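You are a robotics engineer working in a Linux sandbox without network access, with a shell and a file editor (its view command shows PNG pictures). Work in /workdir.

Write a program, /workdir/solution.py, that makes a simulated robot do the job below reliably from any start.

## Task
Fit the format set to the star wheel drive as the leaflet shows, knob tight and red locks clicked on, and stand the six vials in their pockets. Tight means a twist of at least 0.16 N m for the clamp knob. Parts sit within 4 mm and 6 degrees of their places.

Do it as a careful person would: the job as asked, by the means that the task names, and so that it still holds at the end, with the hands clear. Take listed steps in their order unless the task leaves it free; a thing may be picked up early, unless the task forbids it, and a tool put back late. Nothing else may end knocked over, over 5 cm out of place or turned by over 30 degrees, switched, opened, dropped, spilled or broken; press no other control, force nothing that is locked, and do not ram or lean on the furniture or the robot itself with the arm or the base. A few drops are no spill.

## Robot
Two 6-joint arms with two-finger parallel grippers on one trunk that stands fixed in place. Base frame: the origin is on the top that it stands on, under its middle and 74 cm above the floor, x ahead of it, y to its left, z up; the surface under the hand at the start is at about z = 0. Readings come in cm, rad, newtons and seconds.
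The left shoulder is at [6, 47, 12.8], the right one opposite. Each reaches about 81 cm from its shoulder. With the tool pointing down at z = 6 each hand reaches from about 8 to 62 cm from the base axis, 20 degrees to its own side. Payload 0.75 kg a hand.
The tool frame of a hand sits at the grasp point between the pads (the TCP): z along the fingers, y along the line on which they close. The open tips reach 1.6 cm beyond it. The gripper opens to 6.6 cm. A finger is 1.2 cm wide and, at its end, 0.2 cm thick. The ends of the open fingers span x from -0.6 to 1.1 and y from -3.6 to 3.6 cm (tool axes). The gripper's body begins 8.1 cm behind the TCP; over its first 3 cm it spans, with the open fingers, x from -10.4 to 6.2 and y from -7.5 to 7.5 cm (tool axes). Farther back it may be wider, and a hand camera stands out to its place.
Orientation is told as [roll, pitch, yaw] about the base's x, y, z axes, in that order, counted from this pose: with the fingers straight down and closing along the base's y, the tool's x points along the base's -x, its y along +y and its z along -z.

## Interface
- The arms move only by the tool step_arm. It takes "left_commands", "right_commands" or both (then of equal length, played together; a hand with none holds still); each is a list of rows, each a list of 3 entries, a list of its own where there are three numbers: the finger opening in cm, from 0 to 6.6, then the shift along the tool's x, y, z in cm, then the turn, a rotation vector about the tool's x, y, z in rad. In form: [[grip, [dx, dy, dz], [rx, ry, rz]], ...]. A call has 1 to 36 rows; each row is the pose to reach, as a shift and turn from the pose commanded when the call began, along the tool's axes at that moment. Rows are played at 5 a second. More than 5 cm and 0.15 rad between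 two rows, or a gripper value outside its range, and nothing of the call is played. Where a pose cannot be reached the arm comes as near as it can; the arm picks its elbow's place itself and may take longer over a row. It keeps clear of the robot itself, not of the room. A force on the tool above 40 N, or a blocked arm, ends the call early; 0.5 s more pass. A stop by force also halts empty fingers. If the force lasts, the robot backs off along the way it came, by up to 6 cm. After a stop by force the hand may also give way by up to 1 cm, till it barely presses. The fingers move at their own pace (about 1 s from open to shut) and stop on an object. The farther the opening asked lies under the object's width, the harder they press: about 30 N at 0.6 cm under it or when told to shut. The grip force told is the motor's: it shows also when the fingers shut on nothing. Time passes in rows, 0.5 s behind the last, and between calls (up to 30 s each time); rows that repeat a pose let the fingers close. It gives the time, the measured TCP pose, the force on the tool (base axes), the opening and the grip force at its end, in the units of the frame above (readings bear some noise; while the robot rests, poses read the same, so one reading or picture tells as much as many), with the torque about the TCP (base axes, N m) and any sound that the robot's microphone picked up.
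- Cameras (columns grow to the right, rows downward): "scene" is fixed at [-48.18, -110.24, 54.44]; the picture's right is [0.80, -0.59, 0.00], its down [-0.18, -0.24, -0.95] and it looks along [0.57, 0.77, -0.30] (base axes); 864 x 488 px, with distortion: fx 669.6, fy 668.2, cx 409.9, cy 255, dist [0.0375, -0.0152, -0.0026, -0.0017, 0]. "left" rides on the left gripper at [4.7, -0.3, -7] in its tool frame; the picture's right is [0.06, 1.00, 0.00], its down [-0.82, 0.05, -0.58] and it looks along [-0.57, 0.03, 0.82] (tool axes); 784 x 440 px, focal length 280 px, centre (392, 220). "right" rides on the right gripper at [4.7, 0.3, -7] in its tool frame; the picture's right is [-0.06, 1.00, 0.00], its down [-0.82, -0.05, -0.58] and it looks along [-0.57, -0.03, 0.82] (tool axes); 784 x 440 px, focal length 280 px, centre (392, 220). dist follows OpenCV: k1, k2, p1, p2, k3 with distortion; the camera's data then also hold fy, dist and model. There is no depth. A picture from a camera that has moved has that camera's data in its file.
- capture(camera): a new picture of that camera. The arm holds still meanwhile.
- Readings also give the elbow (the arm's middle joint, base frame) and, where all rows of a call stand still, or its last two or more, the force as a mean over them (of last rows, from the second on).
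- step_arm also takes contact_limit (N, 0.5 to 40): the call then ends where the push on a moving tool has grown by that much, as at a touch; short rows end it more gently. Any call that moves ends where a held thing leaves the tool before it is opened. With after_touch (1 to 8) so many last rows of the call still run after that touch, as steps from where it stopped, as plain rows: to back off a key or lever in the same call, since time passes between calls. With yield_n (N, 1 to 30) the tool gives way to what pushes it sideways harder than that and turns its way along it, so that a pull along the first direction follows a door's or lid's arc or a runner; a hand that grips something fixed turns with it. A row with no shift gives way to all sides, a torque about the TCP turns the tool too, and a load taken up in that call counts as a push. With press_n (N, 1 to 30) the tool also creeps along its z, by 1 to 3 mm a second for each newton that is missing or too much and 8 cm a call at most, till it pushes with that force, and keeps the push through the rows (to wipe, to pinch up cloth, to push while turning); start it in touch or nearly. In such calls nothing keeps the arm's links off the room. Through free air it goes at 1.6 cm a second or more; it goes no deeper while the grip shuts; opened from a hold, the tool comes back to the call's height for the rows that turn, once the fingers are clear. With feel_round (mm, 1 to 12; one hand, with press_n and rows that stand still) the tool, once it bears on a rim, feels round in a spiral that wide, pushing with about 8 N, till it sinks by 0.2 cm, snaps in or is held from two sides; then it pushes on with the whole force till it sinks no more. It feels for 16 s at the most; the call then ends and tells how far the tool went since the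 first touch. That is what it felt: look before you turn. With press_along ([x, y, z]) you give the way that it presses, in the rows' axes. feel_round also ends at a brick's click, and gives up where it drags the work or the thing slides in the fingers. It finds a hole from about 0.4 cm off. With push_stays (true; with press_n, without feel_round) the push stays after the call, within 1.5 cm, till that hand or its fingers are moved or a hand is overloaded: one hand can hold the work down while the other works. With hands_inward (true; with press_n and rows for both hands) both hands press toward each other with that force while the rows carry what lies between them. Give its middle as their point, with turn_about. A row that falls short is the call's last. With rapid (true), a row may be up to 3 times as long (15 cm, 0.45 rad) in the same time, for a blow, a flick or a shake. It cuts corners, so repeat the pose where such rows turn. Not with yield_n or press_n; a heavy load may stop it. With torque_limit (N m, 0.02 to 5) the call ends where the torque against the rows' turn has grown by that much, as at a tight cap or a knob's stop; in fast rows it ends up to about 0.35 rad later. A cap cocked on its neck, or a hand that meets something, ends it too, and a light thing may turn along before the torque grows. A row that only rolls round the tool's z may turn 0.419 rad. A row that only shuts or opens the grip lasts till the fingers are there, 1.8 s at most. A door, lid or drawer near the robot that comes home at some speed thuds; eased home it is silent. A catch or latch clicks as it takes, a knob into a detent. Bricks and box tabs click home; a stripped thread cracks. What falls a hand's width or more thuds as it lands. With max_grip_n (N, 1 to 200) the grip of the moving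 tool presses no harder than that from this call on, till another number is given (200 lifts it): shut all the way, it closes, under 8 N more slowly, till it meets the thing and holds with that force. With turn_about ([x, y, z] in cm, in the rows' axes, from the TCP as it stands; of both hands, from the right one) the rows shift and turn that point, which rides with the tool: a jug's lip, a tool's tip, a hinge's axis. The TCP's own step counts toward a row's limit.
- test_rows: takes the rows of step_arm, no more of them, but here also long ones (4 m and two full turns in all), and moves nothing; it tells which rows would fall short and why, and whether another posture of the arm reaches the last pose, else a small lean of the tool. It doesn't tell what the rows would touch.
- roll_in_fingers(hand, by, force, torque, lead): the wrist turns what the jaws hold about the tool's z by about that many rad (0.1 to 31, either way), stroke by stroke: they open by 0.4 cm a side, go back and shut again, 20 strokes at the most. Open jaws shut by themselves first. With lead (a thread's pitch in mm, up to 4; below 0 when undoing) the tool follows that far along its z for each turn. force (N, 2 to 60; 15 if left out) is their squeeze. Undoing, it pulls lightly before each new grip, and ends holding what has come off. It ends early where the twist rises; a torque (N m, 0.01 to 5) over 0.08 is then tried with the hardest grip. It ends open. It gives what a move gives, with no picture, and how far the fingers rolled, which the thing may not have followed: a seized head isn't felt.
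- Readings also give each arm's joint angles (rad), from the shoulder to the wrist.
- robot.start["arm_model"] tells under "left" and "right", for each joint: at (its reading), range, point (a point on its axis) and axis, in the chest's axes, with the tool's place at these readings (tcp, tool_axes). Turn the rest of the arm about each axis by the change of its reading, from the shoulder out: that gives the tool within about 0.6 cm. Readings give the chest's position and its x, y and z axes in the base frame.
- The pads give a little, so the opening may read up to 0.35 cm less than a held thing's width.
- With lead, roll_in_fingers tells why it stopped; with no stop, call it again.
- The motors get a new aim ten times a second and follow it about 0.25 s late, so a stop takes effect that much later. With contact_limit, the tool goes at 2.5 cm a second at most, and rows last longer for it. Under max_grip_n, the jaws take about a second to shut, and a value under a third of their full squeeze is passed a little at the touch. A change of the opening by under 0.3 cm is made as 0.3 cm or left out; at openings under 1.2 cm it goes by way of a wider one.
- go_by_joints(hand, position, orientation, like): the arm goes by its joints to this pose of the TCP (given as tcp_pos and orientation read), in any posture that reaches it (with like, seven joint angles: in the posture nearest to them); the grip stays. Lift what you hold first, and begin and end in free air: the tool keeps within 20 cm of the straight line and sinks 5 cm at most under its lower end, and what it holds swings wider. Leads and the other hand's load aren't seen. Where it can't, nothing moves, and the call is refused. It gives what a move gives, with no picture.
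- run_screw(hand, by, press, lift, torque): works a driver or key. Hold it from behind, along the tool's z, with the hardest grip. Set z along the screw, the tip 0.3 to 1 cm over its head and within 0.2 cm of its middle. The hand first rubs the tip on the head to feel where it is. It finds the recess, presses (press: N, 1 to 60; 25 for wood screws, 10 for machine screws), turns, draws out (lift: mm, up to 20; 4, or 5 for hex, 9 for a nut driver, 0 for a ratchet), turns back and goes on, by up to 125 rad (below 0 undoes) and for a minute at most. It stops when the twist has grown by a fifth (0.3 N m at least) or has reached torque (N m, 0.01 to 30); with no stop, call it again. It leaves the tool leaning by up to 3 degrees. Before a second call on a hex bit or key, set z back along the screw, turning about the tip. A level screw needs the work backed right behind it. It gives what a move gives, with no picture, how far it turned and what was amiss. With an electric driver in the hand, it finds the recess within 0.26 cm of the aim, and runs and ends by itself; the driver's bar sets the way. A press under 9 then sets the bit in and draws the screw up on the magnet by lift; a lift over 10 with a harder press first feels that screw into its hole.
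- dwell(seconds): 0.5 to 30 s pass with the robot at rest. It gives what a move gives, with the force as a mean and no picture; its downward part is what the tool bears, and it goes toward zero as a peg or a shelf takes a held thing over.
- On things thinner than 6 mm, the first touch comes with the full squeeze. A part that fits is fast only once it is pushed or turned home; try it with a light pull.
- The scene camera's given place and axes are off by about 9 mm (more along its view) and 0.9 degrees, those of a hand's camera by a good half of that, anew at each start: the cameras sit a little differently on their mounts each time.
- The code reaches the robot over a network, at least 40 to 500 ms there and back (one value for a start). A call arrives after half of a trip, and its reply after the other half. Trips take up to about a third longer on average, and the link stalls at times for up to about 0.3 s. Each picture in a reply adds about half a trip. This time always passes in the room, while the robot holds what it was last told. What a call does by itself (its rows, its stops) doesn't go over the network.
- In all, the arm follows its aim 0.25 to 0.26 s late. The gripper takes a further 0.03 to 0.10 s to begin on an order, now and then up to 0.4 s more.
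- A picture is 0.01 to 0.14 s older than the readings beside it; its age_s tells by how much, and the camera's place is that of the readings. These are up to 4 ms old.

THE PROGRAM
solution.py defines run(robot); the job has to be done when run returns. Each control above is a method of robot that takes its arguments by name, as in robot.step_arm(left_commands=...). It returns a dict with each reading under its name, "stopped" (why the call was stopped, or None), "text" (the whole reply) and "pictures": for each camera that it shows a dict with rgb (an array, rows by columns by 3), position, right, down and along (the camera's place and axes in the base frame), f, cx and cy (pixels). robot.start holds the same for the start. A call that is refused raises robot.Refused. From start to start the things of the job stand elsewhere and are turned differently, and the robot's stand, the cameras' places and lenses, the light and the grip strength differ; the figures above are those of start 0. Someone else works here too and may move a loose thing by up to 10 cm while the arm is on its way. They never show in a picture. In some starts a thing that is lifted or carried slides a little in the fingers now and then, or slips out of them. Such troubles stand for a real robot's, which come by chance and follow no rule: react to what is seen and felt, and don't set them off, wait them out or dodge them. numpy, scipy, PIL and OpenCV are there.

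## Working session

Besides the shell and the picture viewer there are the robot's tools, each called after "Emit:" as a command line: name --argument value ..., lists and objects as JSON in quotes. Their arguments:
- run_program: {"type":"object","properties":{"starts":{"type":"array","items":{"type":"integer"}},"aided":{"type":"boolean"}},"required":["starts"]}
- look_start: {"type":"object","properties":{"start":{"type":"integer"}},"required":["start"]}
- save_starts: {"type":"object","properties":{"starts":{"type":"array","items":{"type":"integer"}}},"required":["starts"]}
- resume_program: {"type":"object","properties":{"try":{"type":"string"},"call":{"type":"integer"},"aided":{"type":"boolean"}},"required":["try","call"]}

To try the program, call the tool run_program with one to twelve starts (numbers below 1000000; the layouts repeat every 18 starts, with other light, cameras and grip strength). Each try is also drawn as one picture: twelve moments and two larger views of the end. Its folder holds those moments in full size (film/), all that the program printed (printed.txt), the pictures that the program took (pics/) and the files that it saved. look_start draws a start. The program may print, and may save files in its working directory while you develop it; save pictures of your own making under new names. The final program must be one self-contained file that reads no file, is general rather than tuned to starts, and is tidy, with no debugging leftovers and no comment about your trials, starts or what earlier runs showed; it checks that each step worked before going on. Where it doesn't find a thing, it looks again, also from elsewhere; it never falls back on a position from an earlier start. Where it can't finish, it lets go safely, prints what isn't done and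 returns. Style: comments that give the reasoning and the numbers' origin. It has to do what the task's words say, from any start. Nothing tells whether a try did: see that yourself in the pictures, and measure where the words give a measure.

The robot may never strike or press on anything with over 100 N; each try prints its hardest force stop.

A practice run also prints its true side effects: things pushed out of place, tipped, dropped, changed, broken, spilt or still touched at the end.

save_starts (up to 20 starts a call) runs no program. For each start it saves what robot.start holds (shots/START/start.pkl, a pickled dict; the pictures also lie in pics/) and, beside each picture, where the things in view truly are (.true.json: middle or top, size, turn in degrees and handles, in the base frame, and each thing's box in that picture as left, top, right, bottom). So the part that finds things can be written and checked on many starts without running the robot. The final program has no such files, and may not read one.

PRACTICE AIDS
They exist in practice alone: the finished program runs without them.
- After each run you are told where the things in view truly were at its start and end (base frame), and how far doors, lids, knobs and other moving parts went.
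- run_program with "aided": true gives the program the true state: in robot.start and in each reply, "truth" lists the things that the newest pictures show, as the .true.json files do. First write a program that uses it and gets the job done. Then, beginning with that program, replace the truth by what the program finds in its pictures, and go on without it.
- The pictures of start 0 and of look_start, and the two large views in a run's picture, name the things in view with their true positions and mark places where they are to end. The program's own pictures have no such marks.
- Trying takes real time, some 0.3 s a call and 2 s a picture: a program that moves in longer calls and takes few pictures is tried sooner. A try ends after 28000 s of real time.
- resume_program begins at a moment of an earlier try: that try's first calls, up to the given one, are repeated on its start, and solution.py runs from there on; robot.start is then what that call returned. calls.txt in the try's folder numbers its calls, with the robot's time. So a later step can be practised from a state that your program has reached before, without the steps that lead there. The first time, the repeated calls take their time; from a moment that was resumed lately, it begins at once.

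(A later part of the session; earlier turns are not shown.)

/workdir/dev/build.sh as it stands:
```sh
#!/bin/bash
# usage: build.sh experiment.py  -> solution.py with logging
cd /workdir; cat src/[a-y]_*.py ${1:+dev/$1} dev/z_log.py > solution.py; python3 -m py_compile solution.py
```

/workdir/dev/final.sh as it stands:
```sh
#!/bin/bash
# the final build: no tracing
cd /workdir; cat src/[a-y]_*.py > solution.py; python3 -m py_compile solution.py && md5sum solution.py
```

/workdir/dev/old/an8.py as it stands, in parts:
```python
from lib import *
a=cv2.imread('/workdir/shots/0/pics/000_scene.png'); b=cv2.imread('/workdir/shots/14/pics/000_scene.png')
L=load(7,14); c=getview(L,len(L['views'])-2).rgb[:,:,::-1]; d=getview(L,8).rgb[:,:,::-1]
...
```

View /workdir/dev/last39.png

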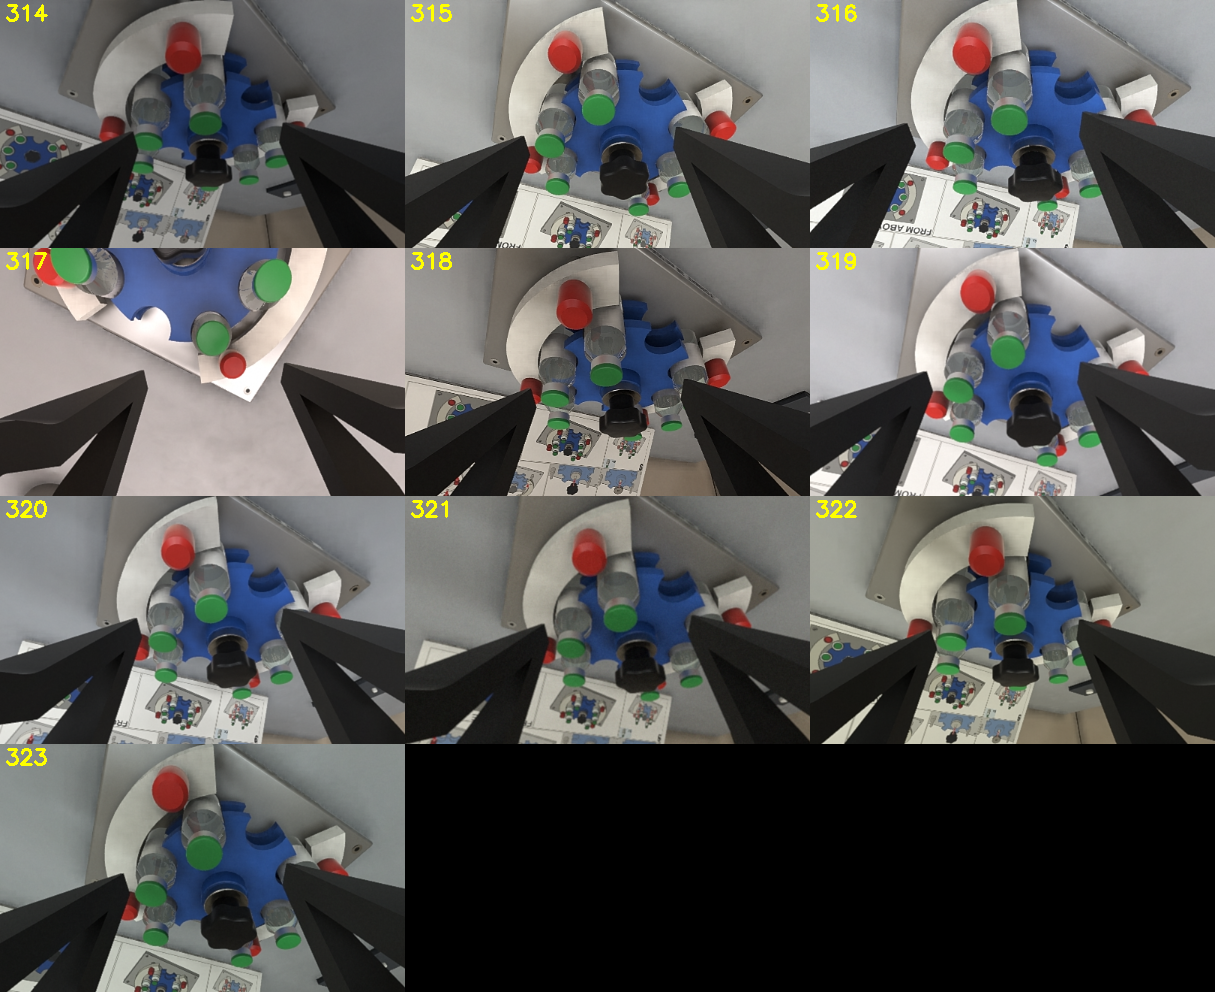

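Emit:
run_program --starts '[324,325,326,327,328,329,330,331,332,333]'

```text
start 324: the program ran to its end; ended at 1154 s after 574 calls; force stops 0; side effects: none; picture: runs/040_start324/film.png
truly, at the start (base frame, cm): bronze thrust ring middle [45.5, 37.9, 1.6], turned 157.0 degrees; thick steel washer middle [40.2, 45.6, 0.4], turned -43.0 degrees; star wheel middle [19.3, 20.4, 1.1], turned -88.0 degrees; star wheel middle [37.2, 18.5, 1.1], turned -110.0 degrees; curved guide middle [28.5, -22.4, 0.7], turned -82.0 degrees; curved guide middle [27.1, -30.7, 0.7], turned -88.0 degrees; test vial middle [38.6, -40.2, 3.9], turned -78.0 degrees; test vial middle [41.7, -25.8, 3.9], turned 155.0 degrees; test vial middle [56.4, -30.0, 3.9], turned -14.0 degrees; test vial middle [40.0, -53.4, 3.9], turned 11.0 degrees; clamp knob middle [20.1, 39.6, 1.6], turned 163.0 degrees; quick lock middle [11.4, -2.1, 1.1], turned 18.0 degrees; quick lock middle [10.8, -19.1, 1.1], turned -117.0 degrees; quick lock middle [13.6, 3.6, 1.1], turned 64.0 degrees; quick lock middle [-0.8, -21.4, 1.1], turned -71.0 degrees; hub board middle [36.7, 34.2, 0.9], turned -90.0 degrees
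truly, at the end (base frame, cm): thick steel washer middle [28.0, -3.9, 6.8], turned -54.0 degrees; star wheel middle [28.0, -4.0, 5.3], turned 180.0 degrees; star wheel middle [28.0, -4.0, 3.1], turned -90.0 degrees; curved guide middle [28.0, 3.7, 3.5], turned 90.0 degrees; curved guide middle [28.1, -11.6, 3.5], turned -90.0 degrees; test vial middle [32.5, 0.6, 5.1], turned -31.0 degrees; test vial middle [28.0, -10.5, 5.1], turned -13.0 degrees; test vial middle [32.7, -8.5, 5.1], turned 175.0 degrees; test vial middle [23.5, -8.4, 5.1], turned -44.0 degrees; test vial middle [28.0, 2.5, 5.1], turned -23.0 degrees; test vial middle [23.4, 0.4, 5.1], turned 148.0 degrees; clamp knob middle [28.0, -4.0, 8.9], turned -111.0 degrees; quick lock middle [33.8, -11.4, 5.3], turned 22.0 degrees; quick lock middle [22.2, 3.4, 5.3], turned -91.0 degrees; quick lock middle [33.8, 3.4, 5.3], turned 49.0 degrees; quick lock middle [22.2, -11.4, 5.3], turned -97.0 degrees
the format set is fitted

start 325: the program ran to its end; ended at 1251 s after 693 calls; force stops 0; side effects: none; picture: runs/040_start325/film.png
truly, at the start (base frame, cm): bronze thrust ring middle [63.6, 28.9, 0.4], turned 94.0 degrees; thick steel washer middle [47.1, 44.5, 0.4], turned 158.0 degrees; star wheel middle [26.9, 17.6, 1.1], turned -158.0 degrees; star wheel middle [47.2, 18.5, 1.1], turned -110.0 degrees; curved guide middle [27.1, -19.7, 0.7], turned -90.0 degrees; curved guide middle [39.5, -34.4, 0.7], turned -86.0 degrees; test vial middle [65.2, -30.4, 3.9], turned -154.0 degrees; test vial middle [59.3, -38.3, 3.9], turned 85.0 degrees; test vial middle [37.3, -45.3, 3.9], turned -163.0 degrees; test vial middle [21.8, -38.2, 3.9], turned 14.0 degrees;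 test vial middle [50.6, -18.4, 3.9], turned 26.0 degrees; test vial middle [55.0, -30.4, 3.9], turned -153.0 degrees; clamp knob middle [38.8, 41.3, 1.6], turned -146.0 degrees; quick lock middle [51.2, 0.0, 1.1], turned -66.0 degrees; quick lock middle [17.0, -5.6, 1.1], turned -142.0 degrees; quick lock middle [32.0, -26.8, 1.1], turned 33.0 degrees
truly, at the end (base frame, cm): thick steel washer middle [38.1, -4.0, 6.8], turned 170.0 degrees; star wheel middle [38.0, -4.0, 5.3], turned -91.0 degrees; star wheel middle [38.0, -4.0, 3.1], turned -91.0 degrees; curved guide middle [38.1, 3.6, 3.5], turned 90.0 degrees; curved guide middle [38.1, -11.6, 3.5], turned -90.0 degrees; test vial middle [33.5, -8.5, 5.1], turned 177.0 degrees; test vial middle [42.6, -8.5, 5.1], turned -174.0 degrees; test vial middle [33.6, 0.6, 5.1], turned -27.0 degrees; test vial middle [38.1, 2.4, 5.1], turned 34.0 degrees; test vial middle [42.5, 0.5, 5.1], turned 41.0 degrees; test vial middle [37.9, -10.3, 5.1], turned -82.0 degrees; clamp knob middle [38.0, -4.0, 8.9], turned -176.0 degrees; quick lock middle [43.8, -11.4, 5.3], turned -96.0 degrees; quick lock middle [43.8, 3.4, 5.3], turned -53.0 degrees; quick lock middle [32.2, -11.4, 5.3], turned 39.0 degrees; quick lock middle [32.2, 3.4, 5.3], turned -63.0 degrees
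star wheel: it has turned too far in the fingers
lock: it has turned too far in the fingers
the format set is fitted

start 326: the program ran to its end; ended at 1282 s after 650 calls; force stops 0; side effects: none; picture: runs/040_start326/film.png
truly, at the start (base frame, cm): bronze thrust ring middle [43.2, 42.1, 0.4], turned -165.0 degrees; thick steel washer middle [27.2, 38.7, 0.4], turned -161.0 degrees; star wheel middle [19.5, 14.0, 1.1], turned -90.0 degrees; star wheel middle [47.2, 18.5, 1.1], turned -110.0 degrees; curved guide middle [35.3, -22.2, 0.7], turned -99.0 degrees; curved guide middle [38.0, -30.2, 0.7], turned -90.0 degrees; test vial middle [17.7, -25.7, 3.9], turned 82.0 degrees; test vial middle [52.1, -49.2, 3.9], turned -69.0 degrees; test vial middle [53.5, -40.8, 3.9], turned -94.0 degrees; test vial middle [38.3, -44.6, 3.9], turned -137.0 degrees; test vial middle [16.0, -32.8, 3.9], turned -154.0 degrees; test vial middle [54.0, -29.5, 3.9], turned -113.0 degrees; clamp knob middle [56.9, 37.9, 1.6], turned 157.0 degrees; quick lock middle [51.6, -0.7, 1.1], turned -47.0 degrees; quick lock middle [50.0, 6.7, 1.1], turned -44.0 degrees; quick lock middle [18.4, -16.8, 1.1], turned 162.0 degrees
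truly, at the end (base frame, cm): thick steel washer middle [38.0, -4.0, 6.8], turned -127.0 degrees; star wheel middle [38.0, -4.0, 5.3], turned -90.0 degrees; star wheel middle [38.0, -4.0, 3.1], turned -90.0 degrees; curved guide middle [38.0, 3.6, 3.5], turned 90.0 degrees; curved guide middle [38.1, -11.6, 3.5], turned -90.0 degrees; test vial middle [38.0, 2.4, 5.1], turned 84.0 degrees; test vial middle [42.6, -8.4, 5.1], turned 38.0 degrees; test vial middle [37.9, -10.4, 5.1], turned -50.0 degrees; test vial middle [33.5, -8.5, 5.1], turned -124.0 degrees; test vial middle [33.4, 0.5, 5.1], turned -77.0 degrees; test vial middle [42.6, 0.6, 5.1], turned -99.0 degrees; clamp knob middle [38.0, -4.0, 8.9], turned 125.0 degrees; quick lock middle [32.2, 3.4, 5.3], turned 74.0 degrees; quick lock middle [43.8, 3.4, 5.3], turned -42.0 degrees; quick lock middle [32.2, -11.4, 5.3], turned 138.0 degrees; quick lock middle [43.8, -11.4, 5.3], turned -125.0 degrees
the format set is fitted

start 327: the program ran to its end; ended at 1311 s after 627 calls; force stops 0; side effects: none; picture: runs/040_start327/film.png
truly, at the start (base frame, cm): bronze thrust ring middle [57.0, 42.6, 0.4], turned 96.0 degrees; thick steel washer middle [49.3, 44.4, 0.4], turned 45.0 degrees; star wheel middle [12.1, 23.6, 1.1], turned 6.0 degrees; star wheel middle [42.2, 23.5, 1.1], turned -110.0 degrees; curved guide middle [31.4, -16.0, 0.7], turned 89.0 degrees; curved guide middle [32.3, -24.4, 0.7], turned -93.0 degrees; test vial middle [33.8, -34.0, 3.9], turned 108.0 degrees; test vial middle [53.7, -46.1, 3.9], turned -92.0 degrees; test vial middle [5.9, -32.9, 3.9], turned 31.0 degrees; test vial middle [46.4, -28.9, 3.9], turned 110.0 degrees; test vial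 middle [12.4, -28.2, 3.9], turned -143.0 degrees; test vial middle [32.8, -44.8, 3.9], turned -64.0 degrees; clamp knob middle [32.5, 44.7, 1.6], turned 90.0 degrees; quick lock middle [46.0, -14.9, 1.1], turned 78.0 degrees; quick lock middle [46.8, 0.8, 1.1], turned -93.0 degrees; quick lock middle [13.9, 0.2, 1.1], turned 71.0 degrees
truly, at the end (base frame, cm): thick steel washer middle [33.0, 1.0, 6.8], turned -40.0 degrees; star wheel middle [33.0, 1.0, 5.3], turned 1.0 degrees; star wheel middle [33.0, 1.0, 3.1], turned -89.0 degrees; curved guide middle [33.0, -6.7, 3.5], turned -90.0 degrees; curved guide middle [33.0, 8.6, 3.5], turned 91.0 degrees; test vial middle [37.6, -3.5, 5.1], turned 159.0 degrees; test vial middle [37.5, 5.6, 5.1], turned -77.0 degrees; test vial middle [28.4, -3.6, 5.1], turned 155.0 degrees; test vial middle [28.5, 5.6, 5.1], turned -177.0 degrees; test vial middle [33.0, 7.4, 5.1], turned -110.0 degrees; test vial middle [33.1, -5.3, 5.1], turned -44.0 degrees; clamp knob middle [33.0, 1.0, 8.9], turned 108.0 degrees; quick lock middle [38.8, -6.4, 5.3], turned 53.0 degrees; quick lock middle [38.8, 8.4, 5.3], turned 22.0 degrees; quick lock middle [27.2, 8.4, 5.3], turned 24.0 degrees; quick lock middle [27.2, -6.4, 5.3], turned 92.0 degrees
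the format set is fitted

start 328: the program ran to its end; ended at 1235 s after 635 calls; force stops 0; side effects: none; picture: runs/040_start328/film.png
truly, at the start (base frame, cm): bronze thrust ring middle [51.0, 38.7, 1.6], turned 169.0 degrees; thick steel washer middle [29.3, 32.0, 0.4], turned -9.0 degrees; star wheel middle [19.0, 18.9, 1.1], turned -10.0 degrees; star wheel middle [44.0, 19.3, 1.1], turned -118.0 degrees; curved guide middle [41.4, -38.9, 0.7], turned -174.0 degrees; curved guide middle [32.4, -20.8, 0.7], turned 89.0 degrees; test vial middle [59.2, -37.4, 3.9], turned -2.0 degrees; test vial middle [53.9, -42.2, 3.9], turned -7.0 degrees; test vial middle [49.7, -33.2, 3.9], turned -94.0 degrees; test vial middle [19.8, -16.3, 3.9], turned -118.0 degrees; test vial middle [36.1, -52.3, 3.9], turned 129.0 degrees; test vial middle [27.6, -32.7, 3.9], turned -98.0 degrees; clamp knob middle [30.2, 39.8, 1.6], turned -76.0 degrees; quick lock middle [51.4, -20.7, 1.1], turned -33.0 degrees; quick lock middle [51.8, -6.7, 1.1], turned -65.0 degrees; quick lock middle [12.3, -20.9, 1.1], turned -148.0 degrees
truly, at the end (base frame, cm): thick steel washer middle [38.0, -4.0, 6.8], turned 53.0 degrees; star wheel middle [38.0, -4.0, 5.3], turned -89.0 degrees; star wheel middle [38.0, -4.0, 3.1], turned -179.0 degrees; curved guide middle [38.0, 3.6, 3.5], turned 90.0 degrees; curved guide middle [38.0, -11.6, 3.5], turned -90.0 degrees; test vial middle [42.6, 0.7, 5.1], turned 11.0 degrees; test vial middle [38.2, -10.4, 5.1], turned 40.0 degrees; test vial middle [42.6, -8.4, 5.1], turned -145.0 degrees; test vial middle [38.0, 2.3, 5.1], turned -86.0 degrees; test vial middle [33.4, -8.5, 5.1], turned 114.0 degrees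; test vial middle [33.5, 0.6, 5.1], turned -20.0 degrees; clamp knob middle [38.0, -4.0, 8.9], turned -112.0 degrees; quick lock middle [32.2, 3.4, 5.3], turned 28.0 degrees; quick lock middle [43.8, 3.4, 5.3], turned -64.0 degrees; quick lock middle [43.8, -11.4, 5.3], turned 138.0 degrees; quick lock middle [32.2, -11.4, 5.3], turned -71.0 degrees
star wheel: the left arm was held up (stopped in row 14 (left hand): the held thing left the tool; the commanded pose is now the measured one)
star wheel: it is not where it was
the format set is fitted

start 329: the program ran to its end; ended at 1093 s after 616 calls; force stops 0; side effects: none; picture: runs/040_start329/film.png
truly, at the start (base frame, cm): bronze thrust ring middle [25.5, -8.1, 1.6], turned 44.0 degrees; thick steel washer middle [54.8, 23.8, 0.4], turned -57.0 degrees; star wheel middle [18.0, 18.2, 1.1], turned 175.0 degrees; star wheel middle [37.2, 18.5, 1.1], turned -110.0 degrees; curved guide middle [31.9, -22.9, 0.7], turned -94.0 degrees; curved guide middle [18.8, -48.0, 0.7], turned 176.0 degrees; test vial middle [49.1, -37.8, 3.9], turned 24.0 degrees; test vial middle [33.1, -35.4, 3.9], turned -48.0 degrees; test vial middle [17.5, -24.6, 3.9], turned -75.0 degrees; test vial middle [49.4, -30.8, 3.9], turned -70.0 degrees; test vial middle [20.7, -34.3, 3.9], turned -141.0 degrees; test vial middle [43.4, -52.7, 3.9], turned -94.0 degrees; clamp knob middle [32.5, 34.4, 2.8], turned 95.0 degrees; quick lock middle [14.2, 33.3, 1.1], turned 174.0 degrees; quick lock middle [9.8, 2.9, 1.1], turned -115.0 degrees; quick lock middle [0.2, -14.7, 1.1], turned 178.0 degrees
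truly, at the end (base frame, cm): thick steel washer middle [28.0, -4.0, 6.8], turned -67.0 degrees; star wheel middle [28.0, -4.0, 5.3], turned 180.0 degrees; star wheel middle [28.0, -4.0, 3.1], turned -90.0 degrees; curved guide middle [28.0, 3.6, 3.5], turned 90.0 degrees; curved guide middle [28.0, -11.6, 3.5], turned -90.0 degrees; test vial middle [27.9, -10.4, 5.1], turned 38.0 degrees; test vial middle [23.3, 0.7, 5.1], turned 76.0 degrees; test vial middle [28.0, 2.6, 5.1], turned 10.0 degrees; test vial middle [23.5, -8.4, 5.1], turned -147.0 degrees; test vial middle [32.6, 0.6, 5.1], turned -124.0 degrees; test vial middle [32.6, -8.6, 5.1], turned 23.0 degrees; clamp knob middle [28.0, -4.0, 8.9], turned -176.0 degrees; quick lock middle [33.8, 3.4, 5.3], turned -98.0 degrees; quick lock middle [33.8, -11.4, 5.3], turned -116.0 degrees; quick lock middle [22.2, -11.4, 5.3], turned -137.0 degrees; quick lock middle [22.2, 3.4, 5.3], turned 157.0 degrees
star wheel: it is no longer under the hand
guide: the robot's own body is in the way
the format set is fitted

start 330: the program ran to its end; ended at 1209 s after 661 calls; force stops 0; side effects: none; picture: runs/040_start330/film.png
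truly, at the start (base frame, cm): bronze thrust ring middle [60.2, 42.7, 0.4], turned 54.0 degrees; thick steel washer middle [34.9, -1.4, 1.6], turned -106.0 degrees; star wheel middle [16.4, 16.3, 1.1], turned 169.0 degrees; star wheel middle [47.2, 18.5, 1.1], turned -110.0 degrees; curved guide middle [38.0, -23.7, 0.7], turned -90.0 degrees; curved guide middle [37.6, -33.0, 0.7], turned -92.0 degrees; test vial middle [18.3, -30.4, 3.9], turned 1.0 degrees; test vial middle [38.5, -40.7, 3.9], turned -70.0 degrees; test vial middle [7.6, -17.9, 3.9], turned 152.0 degrees; test vial middle [32.2, -41.2, 3.9], turned 6.0 degrees; test vial middle [16.3, -35.8, 3.9], turned -173.0 degrees; test vial middle [50.7, -41.2, 3.9], turned 37.0 degrees; clamp knob middle [27.9, 38.6, 1.6], turned -126.0 degrees; quick lock middle [15.6, -8.1, 1.1], turned -24.0 degrees; quick lock middle [14.7, -19.7, 1.1], turned 100.0 degrees; leaflet middle [61.7, -13.8, 13.3], turned -89.0 degrees
truly, at the end (base frame, cm): thick steel washer middle [38.0, -3.9, 6.8], turned -51.0 degrees; star wheel middle [38.0, -4.0, 5.3], turned -179.0 degrees; star wheel middle [38.0, -4.0, 3.1], turned -89.0 degrees; curved guide middle [38.0, 3.6, 3.5], turned 91.0 degrees; curved guide middle [38.0, -11.6, 3.5], turned -90.0 degrees; test vial middle [33.5, 0.6, 5.1], turned 75.0 degrees; test vial middle [42.5, -8.5, 5.1], turned 32.0 degrees; test vial middle [38.0, 2.3, 5.1], turned -163.0 degrees; test vial middle [38.1, -10.3, 5.1], turned 21.0 degrees; test vial middle [33.6, -8.5, 5.1], turned -23.0 degrees; test vial middle [42.5, 0.5, 5.1], turned 35.0 degrees; clamp knob middle [38.0, -4.0, 8.9], turned -172.0 degrees; quick lock middle [32.2, -11.4, 5.3], turned -113.0 degrees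; quick lock middle [32.2, 3.4, 5.3], turned -51.0 degrees; quick lock middle [43.8, 3.4, 5.3], turned 38.0 degrees; quick lock middle [43.8, -11.4, 5.3], turned 81.0 degrees
lock: it is no longer under the hand
the format set is fitted

start 331: the program ran to its end; ended at 1127 s after 644 calls; force stops 0; side effects: none; picture: runs/040_start331/film.png
truly, at the start (base frame, cm): bronze thrust ring middle [48.8, 39.5, 1.3], turned -10.0 degrees; thick steel washer middle [32.6, 38.3, 0.4], turned 171.0 degrees; star wheel middle [28.7, 22.6, 1.1], turned -73.0 degrees; star wheel middle [47.2, 18.5, 1.1], turned -110.0 degrees; curved guide middle [33.6, -22.9, 0.7], turned -92.0 degrees; curved guide middle [38.0, -30.2, 0.7], turned -90.0 degrees; test vial middle [17.9, -38.2, 3.9], turned -173.0 degrees; test vial middle [46.1, -37.5, 3.9], turned 175.0 degrees; test vial middle [19.3, -19.7, 3.9], turned -32.0 degrees; test vial middle [23.6, -45.2, 3.9], turned -123.0 degrees; test vial middle [19.4, -32.6, 3.9], turned -94.0 degrees; clamp knob middle [56.2, 41.4, 1.6], turned -38.0 degrees; quick lock middle [50.0, -0.3, 1.1], turned -39.0 degrees; quick lock middle [25.2, -1.5, 1.1], turned -138.0 degrees; quick lock middle [50.9, -12.5, 1.1], turned -174.0 degrees; quick lock middle [18.8, -6.4, 1.1], turned 87.0 degrees
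truly, at the end (base frame, cm): thick steel washer middle [38.1, -4.0, 6.8], turned -162.0 degrees; star wheel middle [38.0, -4.0, 5.3], turned 0.0 degrees; star wheel middle [38.0, -4.0, 3.1], turned -180.0 degrees; curved guide middle [38.0, -11.6, 3.5], turned -90.0 degrees; curved guide middle [38.0, 3.6, 3.5], turned 90.0 degrees; test vial middle [33.6, -8.5, 5.1], turned -7.0 degrees; test vial middle [42.6, 0.7, 5.1], turned -110.0 degrees; test vial middle [42.6, -8.4, 5.1], turned -2.0 degrees; test vial middle [37.9, 2.4, 5.1], turned 85.0 degrees; test vial middle [38.1, -10.5, 5.1], turned -74.0 degrees; test vial middle [33.4, 0.5, 5.1], turned -17.0 degrees; clamp knob middle [38.0, -4.0, 8.9], turned 6.0 degrees; quick lock middle [32.2, -11.4, 5.3], turned -68.0 degrees; quick lock middle [43.8, -11.4, 5.3], turned -168.0 degrees; quick lock middle [32.2, 3.4, 5.3], turned -143.0 degrees; quick lock middle [43.8, 3.4, 5.3], turned 120.0 degrees
knob: it is no longer under the hand
the format set is fitted

start 332: the program ran to its end; ended at 1130 s after 628 calls; force stops 0; side effects: none; picture: runs/040_start332/film.png
truly, at the start (base frame, cm): bronze thrust ring middle [46.2, 40.7, 1.6], turned 145.0 degrees; thick steel washer middle [39.3, 37.4, 1.6], turned -63.0 degrees; star wheel middle [12.5, 15.1, 1.1], turned -118.0 degrees; star wheel middle [42.2, 23.5, 1.1], turned -110.0 degrees; curved guide middle [33.0, -18.7, 0.7], turned -90.0 degrees; curved guide middle [36.9, -25.9, 0.7], turned -91.0 degrees; test vial middle [29.7, -33.4, 3.9], turned -36.0 degrees; test vial middle [36.0, -38.0, 3.9], turned -85.0 degrees; test vial middle [7.8, -18.3, 3.9], turned -68.0 degrees; test vial middle [33.0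, -47.1, 3.9], turned -92.0 degrees; test vial middle [59.1, -27.6, 3.9], turned -121.0 degrees; test vial middle [44.9, -40.6, 3.9], turned -159.0 degrees; clamp knob middle [19.2, 36.5, 1.6], turned 165.0 degrees; quick lock middle [16.0, -11.6, 1.1], turned 124.0 degrees; quick lock middle [45.8, -7.7, 1.1], turned -178.0 degrees; quick lock middle [13.6, -6.2, 1.1], turned 107.0 degrees
truly, at the end (base frame, cm): thick steel washer middle [33.1, 1.0, 6.8], turned -63.0 degrees; star wheel middle [33.0, 1.0, 5.3], turned -90.0 degrees; star wheel middle [33.0, 1.0, 3.1], turned -90.0 degrees; curved guide middle [33.0, 8.6, 3.5], turned 90.0 degrees; curved guide middle [33.0, -6.6, 3.5], turned -90.0 degrees; test vial middle [28.5, 5.5, 5.1], turned 16.0 degrees; test vial middle [37.6, -3.5, 5.1], turned -11.0 degrees; test vial middle [32.9, 7.4, 5.1], turned -23.0 degrees; test vial middle [33.2, -5.3, 5.1], turned -57.0 degrees; test vial middle [28.6, -3.4, 5.1], turned -107.0 degrees; test vial middle [37.6, 5.7, 5.1], turned -172.0 degrees; clamp knob middle [33.0, 1.0, 8.9], turned 126.0 degrees; quick lock middle [27.2, -6.4, 5.3], turned 112.0 degrees; quick lock middle [38.8, 8.4, 5.3], turned -111.0 degrees; quick lock middle [27.2, 8.4, 5.3], turned 114.0 degrees; quick lock middle [38.8, -6.4, 5.3], turned -38.0 degrees
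the format set is fitted

start 333: the program ran to its end; ended at 1144 s after 632 calls; force stops 0; side effects: none; picture: runs/040_start333/film.png
truly, at the start (base frame, cm): bronze thrust ring middle [63.2, 27.8, 0.4], turned 78.0 degrees; thick steel washer middle [31.6, 42.8, 0.4], turned 91.0 degrees; star wheel middle [19.4, 16.5, 1.1], turned 176.0 degrees; star wheel middle [47.2, 18.5, 1.1], turned -110.0 degrees; curved guide middle [61.2, -42.4, 0.7], turned 155.0 degrees; curved guide middle [23.3, -42.7, 0.7], turned 122.0 degrees; test vial middle [27.5, -21.4, 3.9], turned -39.0 degrees; test vial middle [23.2, -8.7, 3.9], turned -124.0 degrees; test vial middle [47.2, -21.1, 3.9], turned 120.0 degrees; test vial middle [38.4, -31.0, 3.9], turned 177.0 degrees; test vial middle [34.8, -24.2, 3.9], turned 108.0 degrees; test vial middle [40.7, -46.4, 3.9], turned 150.0 degrees; clamp knob middle [32.9, 35.6, 2.8], turned 11.0 degrees; quick lock middle [25.6, -2.8, 1.1], turned 59.0 degrees; quick lock middle [22.9, -15.1, 1.1], turned 133.0 degrees; quick lock middle [49.6, -3.0, 1.1], turned 113.0 degrees
truly, at the end (base frame, cm): thick steel washer middle [38.1, -4.0, 6.8], turned 121.0 degrees; star wheel middle [38.0, -4.0, 5.3], turned 90.0 degrees; star wheel middle [38.0, -4.0, 3.1], turned 180.0 degrees; curved guide middle [37.9, -11.6, 3.5], turned -90.0 degrees; curved guide middle [38.0, 3.6, 3.5], turned 90.0 degrees; test vial middle [33.4, 0.5, 5.1], turned 42.0 degrees; test vial middle [38.0, 2.4, 5.1], turned -108.0 degrees; test vial middle [42.5, 0.6, 5.1], turned 165.0 degrees; test vial middle [38.0, -10.3, 5.1], turned -167.0 degrees; test vial middle [42.5, -8.6, 5.1], turned 166.0 degrees; test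 vial middle [33.6, -8.4, 5.1], turned 153.0 degrees; clamp knob middle [38.0, -4.0, 8.9], turned 66.0 degrees; quick lock middle [32.2, 3.4, 5.3], turned 96.0 degrees; quick lock middle [32.2, -11.4, 5.3], turned 92.0 degrees; quick lock middle [43.8, 3.4, 5.3], turned 161.0 degrees; quick lock middle [43.8, -11.4, 5.3], turned -135.0 degrees
the format set is fitted
```

```bash
cd /workdir/dev; cat > chk40.py <<'E'
import numpy as np
D={324:((28,-4),[(32.5,.6),(28,-10.5),(32.7,-8.5),(23.5,-8.4),(28,2.5),(23.4,.4)]),
325:((38,-4),[(33.5,-8.5),(42.6,-8.5),(33.6,.6),(38.1,2.4),(42.5,.5),(37.9,-10.3)]),
326:((38,-4),[(38,2.4),(42.6,-8.4),(37.9,-10.4),(33.5,-8.5),(33.4,.5),(42.6,.6)]),
327:((33,1),[(37.6,-3.5),(37.5,5.6),(28.4,-3.6),(28.5,5.6),(33,7.4),(33.1,-5.3)]),
328:((38,-4),[(42.6,.7),(38.2,-10.4),(42.6,-8.4),(38,2.3),(33.4,-8.5),(33.5,.6)]),
329:((28,-4),[(27.9,-10.4),(23.3,.7),(28,2.6),(23.5,-8.4),(32.6,.6),(32.6,-8.6)]),
330:((38,-4),[(33.5,.6),(42.5,-8.5),(38,2.3),(38.1,-10.3),(33.6,-8.5),(42.5,.5)]),
331:((38,-4),[(33.6,-8.5),(42.6,.7),(42.6,-8.4),(37.9,2.4),(38.1,-10.5),(33.4,.5)]),
332:((33,1),[(28.5,5.5),(37.6,-3.5),(32.9,7.4),(33.2,-5.3),(28.6,-3.4),(37.6,5.7)]),
333:((38,-4),[(33.4,.5),(38,2.4),(42.5,.6),(38,-10.3),(42.5,-8.6),(33.6,-8.4)])}
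P=np.array([(4.53,4.53),(-4.53,4.53),(4.53,-4.53),(-4.53,-4.53),(0,6.41),(0,-6.41)])
for s,(c,v) in D.items():
    d=np.linalg.norm(np.array(v)[:,None]-c-P,axis=2)
    print(s,sorted(d.argmin(1).tolist()),np.round(d.min(1)*10,1))
E
python3 chk40.py
python3 - <<'E'
import glob,cv2,numpy as np
ims=[]
for s in range(324,334):
    f=sorted(glob.glob(f'/workdir/runs/040_start{s}/pics/*.png'))[-1]
    im=cv2.imread(f); im=cv2.resize(im[0:330,120:660],(405,248)); cv2.putText(im,str(s),(5,20),0,0.7,(0,255,255),2); ims.append(im)
ims+= [np.zeros_like(ims[0])]*2
cv2.imwrite('/workdir/dev/last40.png',np.vstack([np.hstack(ims[i:i+3]) for i in range(0,12,3)]))
E
md5sum ../solution.py ../runs/040_start333/solution.py ../runs/039_start314/solution.py; ls ../runs/040_start328/pics/*.png | wc -l; ls ../runs/040_start328/pics | sed -n 40,100p | tr '\n' ' '
```

```text
324 [0, 1, 2, 3, 4, 5] [0.8 0.9 1.7 1.3 0.9 1.5]
325 [0, 1, 2, 3, 4, 5] [0.4 0.8 1.5 1.  0.4 1.5]
326 [0, 1, 2, 3, 4, 5] [0.1 1.5 1.  0.4 0.8 1. ]
327 [0, 1, 2, 3, 4, 5] [0.8 0.8 1.  0.8 0.1 1.5]
328 [0, 1, 2, 3, 4, 5] [1.8 2.  1.5 1.1 0.8 0.8]
329 [0, 1, 2, 3, 4, 5] [1.  2.4 1.9 1.3 1.  1. ]
330 [0, 1, 2, 3, 4, 5] [0.8 0.4 1.1 1.5 1.3 0.4]
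331 [0, 1, 2, 3, 4, 5] [1.3 1.8 1.5 1.  1.3 0.8]
332 [0, 1, 2, 3, 4, 5] [0.4 0.8 1.  2.3 1.8 1.8]
333 [0, 1, 2, 3, 4, 5] [0.8 0.1 0.8 1.1 0.8 1.8]
ba7cbe09df6063bbddb0952ac115970b  ../solution.py
ba7cbe09df6063bbddb0952ac115970b  ../runs/040_start333/solution.py
ba7cbe09df6063bbddb0952ac115970b  ../runs/039_start314/solution.py
140
049_right.png 051_right.json 051_right.png 057_right.json 057_right.png 060_right.json 060_right.png 062_right.json 062_right.png 066_right.json 066_right.png 072_left.json 072_left.png 076_left.json 076_left.png 078_left.json 078_left.png 082_left.json 082_left.png 084_left.json 084_left.png 087_left.json 087_left.png 091_right.json 091_right.png 097_right.json 097_right.png 102_right.json 102_right.png 114_left.json 114_left.png 119_left.json 119_left.png 125_left.json 125_left.png 135_left.json 135_left.png 138_left.json 138_left.png 145_left.json 145_left.png 147_left.json 147_left.png 152_left.json 152_left.png 161_left.json 161_left.png 164_left.json 164_left.png 169_left.json 169_left.png 175_left.json 175_left.png 184_left.json 184_left.png 191_left.json 191_left.png 193_left.json 193_left.png 195_left.json 195_left.png 
```

View /workdir/dev/last40.png

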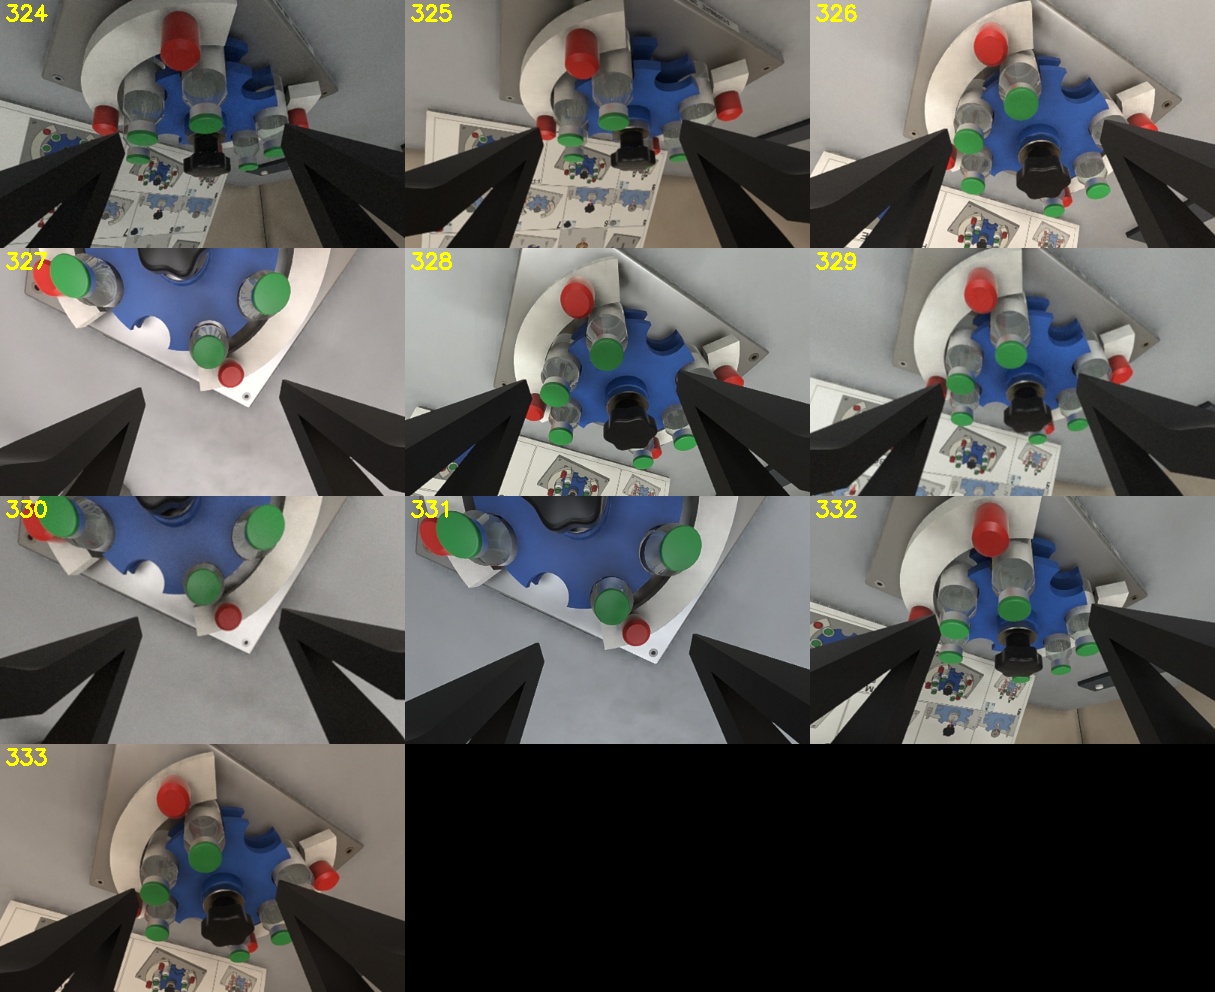

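View /workdir/runs/040_start328/film.png

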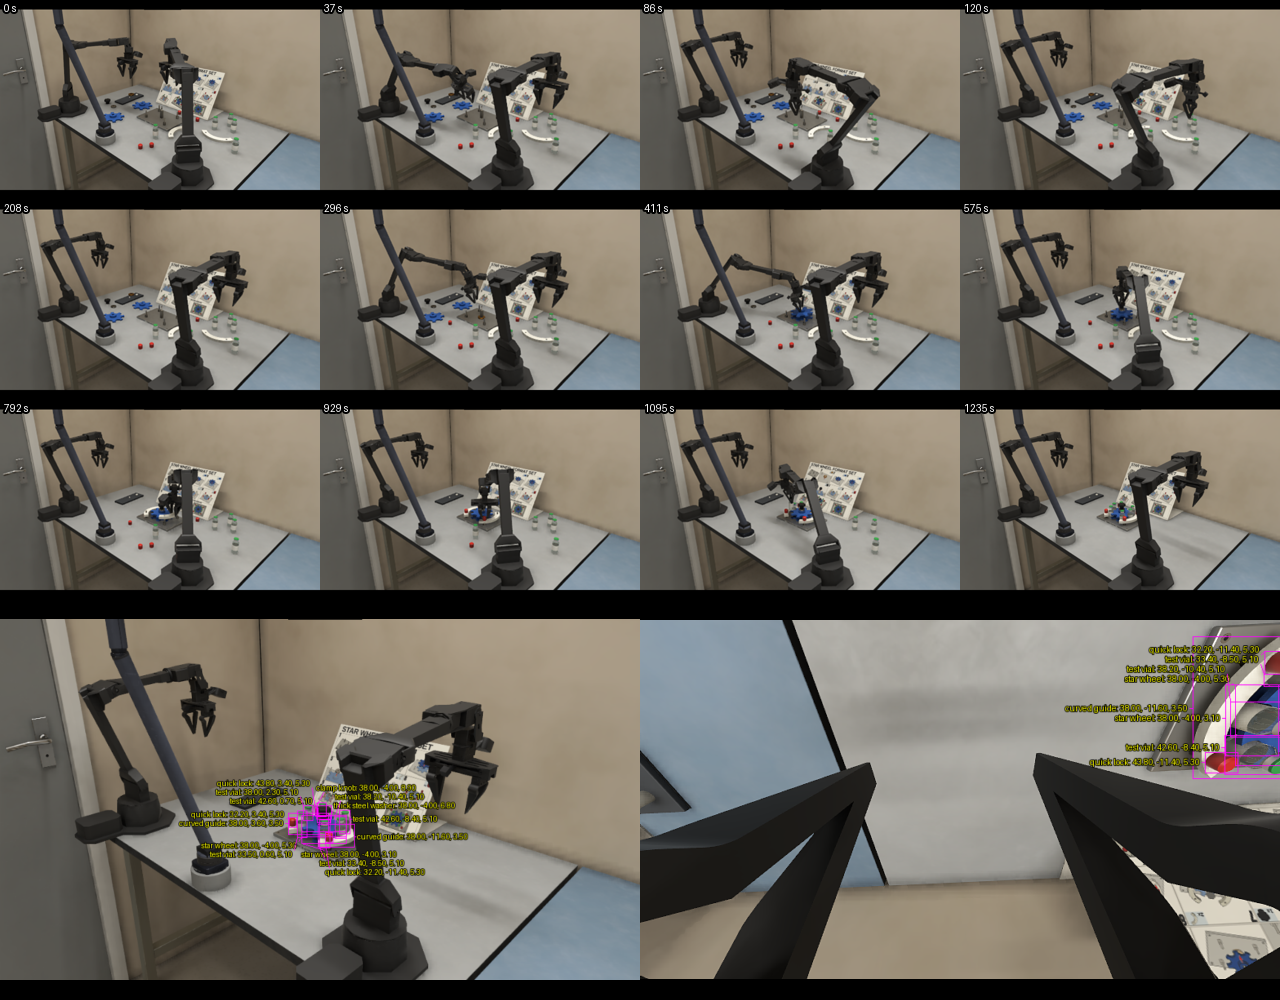

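```bash
cd /workdir/dev && python3 - <<'E'
import cv2,numpy as np
ims=[]
for n in ('152','161','164','169','175','184','191','193','195'):
    im=cv2.imread(f'/workdir/runs/040_start328/pics/{n}_left.png'); im=cv2.resize(im,(420,236)); cv2.putText(im,n,(5,20),0,0.7,(0,255,255),2); ims.append(im)
cv2.imwrite('/workdir/dev/slip328.png',np.vstack([np.hstack(ims[i:i+3]) for i in range(0,9,3)]))
E
./build.sh x_job.py
```

```text
(no output)
```

View /workdir/dev/slip328.png

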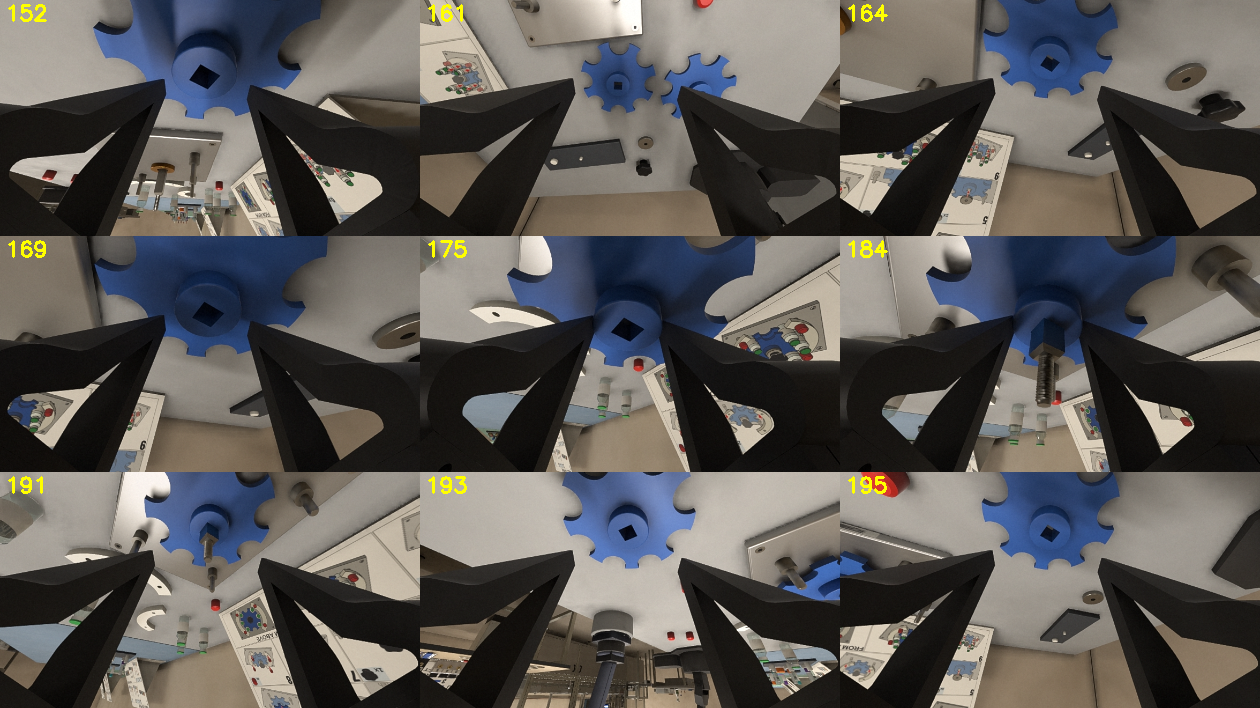

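Emit:
run_program --starts '[323]' --aided true

```text
start 323: the program ran to its end; ended at 1149 s after 618 calls; force stops 0; side effects: none; picture: runs/041_start323/film.png
truly, at the start (base frame, cm): bronze thrust ring middle [39.2, -0.4, 1.6], turned -162.0 degrees; thick steel washer middle [34.3, 44.0, 0.4], turned 145.0 degrees; star wheel middle [30.5, 18.5, 1.1], turned -78.0 degrees; star wheel middle [47.2, 18.5, 1.1], turned -110.0 degrees; curved guide middle [22.5, -42.9, 0.7], turned -9.0 degrees; curved guide middle [43.9, -28.6, 0.7], turned -88.0 degrees; test vial middle [46.1, -18.4, 3.9], turned -127.0 degrees; test vial middle [32.6, -42.1, 3.9], turned -37.0 degrees; test vial middle [40.3, -19.3, 3.9], turned -126.0 degrees; test vial middle [47.1, -48.7, 3.9], turned 35.0 degrees; test vial middle [40.4, -42.8, 3.9], turned 48.0 degrees; clamp knob middle [44.9, 38.7, 1.6], turned 16.0 degrees; quick lock middle [8.5, 7.7, 1.1], turned 165.0 degrees; quick lock middle [8.7, -11.8, 1.1], turned -83.0 degrees; quick lock middle [24.3, -20.7, 1.1], turned -33.0 degrees; quick lock middle [51.4, -6.8, 1.1], turned -168.0 degrees
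truly, at the end (base frame, cm): thick steel washer middle [38.0, -4.0, 6.8], turned 143.0 degrees; star wheel middle [38.0, -3.9, 5.3], turned 0.0 degrees; star wheel middle [38.0, -4.0, 3.1], turned -90.0 degrees; curved guide middle [38.0, -11.6, 3.5], turned -90.0 degrees; curved guide middle [38.0, 3.6, 3.5], turned 90.0 degrees; test vial middle [42.5, 0.6, 5.1], turned -102.0 degrees; test vial middle [37.9, 2.5, 5.1], turned 151.0 degrees; test vial middle [33.6, -8.4, 5.1], turned -35.0 degrees; test vial middle [33.4, 0.5, 5.1], turned -38.0 degrees; test vial middle [38.1, -10.5, 5.1], turned 95.0 degrees; test vial middle [42.6, -8.4, 5.1], turned 136.0 degrees; clamp knob middle [38.0, -4.0, 8.9], turned 68.0 degrees; quick lock middle [43.8, -11.4, 5.3], turned 102.0 degrees; quick lock middle [32.2, -11.4, 5.3], turned 3.0 degrees; quick lock middle [32.2, 3.4, 5.3], turned -114.0 degrees; quick lock middle [43.8, 3.4, 5.3], turned -129.0 degrees
real 1040 s; cpu 266 calls 618 pics 132
```

```bash
cd /workdir && bash dev/final.sh; for r in 039 041; do echo $r; ls runs/${r}_start323/pics | grep png | sed 's/_left.png/L/;s/_right.png/R/;s/_scene.png/S/' | tr '\n' ' '; echo; done; cd dev; python3 sm.py 41 | cut -c1-900
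```

```text
ba7cbe09df6063bbddb0952ac115970b  solution.py
039
000L 000R 000S 005L 008L 011L 013L 016L 018L 021L 023L 027R 030R 032R 035R 037R 040R 042R 045R 048R 052R 055R 058R 061R 064R 068L 072L 076L 079L 081L 084L 088R 094R 099R 110R 115R 121R 131R 138R 142L 147L 153L 166L 172L 174L 180L 185L 191L 192L 195L 201L 208L 210L 215L 221L 226L 232L 234L 240L 245L 256R 261R 267R 271R 273R 275R 355R 359R 364R 369R 379R 382L 387L 392L 399L 405L 408R 413R 418R 425R 431R 434L 439L 444L 449L 455L 458R 463R 468R 472R 482R 484R 489R 494R 498R 505R 508R 513R 518R 522R 524R 531R 533R 539R 544R 551R 552R 559R 562L 567L 573L 579L 580L 588L 591R 596R 602R 608R 610R 612R 613R 619R 621R 626R 631R 639R 640R 647R 649R 654R 659R 665R 666R 672R 675R 680R 685R 691R 692R 698R 
041
000L 000R 000S 005L 008L 011L 013L 016L 018L 021L 023L 027R 030R 032R 035R 037R 040R 042R 045R 049R 053R 056R 059R 061R 064R 070L 074L 076L 078L 081L 083L 087R 093R 098R 109R 114R 120R 130R 137R 141L 146L 152L 162L 169L 171L 176L 182L 190L 196L 198L 204L 209L 215L 217L 223L 225L 231L 236L 247R 252R 258R 261R 318R 321R 326R 331R 342L 347L 352L 356L 357L 361L 367L 373L 376R 382R 387R 393R 399R 403L 408L 413L 417L 427L 431R 436R 441R 445R 454R 456R 462R 467R 471R 479R 481R 486R 492R 496R 504R 506R 511R 516R 525R 526R 532R 535L 540L 545L 551L 552L 559L 562R 567R 572R 579R 580R 586R 589R 594R 599R 606R 607R 613R 615R 620R 625R 633R 634R 642R 644R 649R 654R 661R 662R 668R 
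#### 041_start323
survey t162 cpu195 [38.1 -3.8 0.2] missing []
 |bron64 Tlor Tbrr d |star112 Tstl d |star141 Tstl d |wash166 Twal Hp50[-5.8 0.0 2.2 -1.1 -1.7 0.9] dR |knob191 Tknl Tknr d
 [call 272 step_arm stopped: stopped in row 17 (right hand): the torque grew by the amount asked; the commanded pose is now the measured one ]
 screw True 7 strokes | -0.29S@0.9 0.35@0.9 '' |guid279 Tgur Tgul Hp67[-5.4 -0.4 0.2 0.7 6.5 4.5] dR Hp69[5.9 0.3 -0.9 -0.6 0.8 -2.9] d |guid331 Tgur d |lock356 Tlol d cT4 |lock383 Tlor d cT3 |lock409 Tlor d cT2 |lock433 Tlor d cT2 |vial457 Tvir d t1 |vial484 Tvil d t1 |vial510 Tvir d t1 |vial537 Tvir d t1 |vial563 Tvir d A[2.0 0.2 1.6] t3 |vial591 Tvir d t1
 the format set is fitted
 end t1149 cpu266 heard [....]
```

```bash
cd /workdir/dev && python3 - <<'E'
import cv2,numpy as np,glob
ims=[]
for n in ('267','271','273','275','518','522','524','602','608','610','612','613'):
    f=glob.glob(f'/workdir/runs/039_start323/pics/{n}_*.png')[0]
    im=cv2.imread(f); im=cv2.resize(im[0:330,120:660],(405,248)); cv2.putText(im,n,(5,20),0,0.7,(0,255,255),2); ims.append(im)
cv2.imwrite('/workdir/dev/stop323.png',np.vstack([np.hstack(ims[i:i+3]) for i in range(0,12,3)]))
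E
python3 - <<'E'
L=[l.split() for l in open('/workdir/runs/039_start323/calls.txt')]
t=[float(l[1]) for l in L]
def show(a,b): print(' '.join(f"{L[i][0]}{L[i][3][0]}:{t[i]-t[i-1]:.1f}" for i in range(a,b)))
for a,b in ((235,262),(460,480),(550,575)): show(a,b); print()
E
```

```text
236c:0.1 237s:1.5 238c:0.1 239s:1.6 240s:2.0 241s:1.8 242s:1.1 243s:1.6 244s:5.6 245s:1.0 246s:1.9 247s:3.6 248s:1.1 249s:1.1 250s:1.8 251s:4.8 252s:1.1 253s:1.5 254s:3.5 255s:1.1 256s:1.0 257s:1.8 258s:8.9 259s:1.1 260s:1.0 261s:3.6 262s:1.3

461s:1.2 462t:0.2 463s:2.1 464c:0.2 465s:2.0 466s:1.0 467s:1.1 468s:7.3 469c:0.2 470s:1.4 471s:1.5 472s:4.3 473c:0.2 474s:1.2 475c:0.2 476s:1.9 477s:1.3 478s:1.1 479s:2.5 480s:1.0

551s:1.6 552s:1.5 553s:1.5 554s:1.4 555s:4.3 556c:0.1 557s:8.4 558c:0.2 559s:1.8 560c:0.2 561c:0.7 562s:1.2 563s:1.0 564s:2.3 565s:1.1 566s:1.3 567c:0.2 568s:8.1 569c:0.1 570s:1.5 571s:1.3 572t:0.1 573s:1.5 574c:0.2 575s:2.4
```

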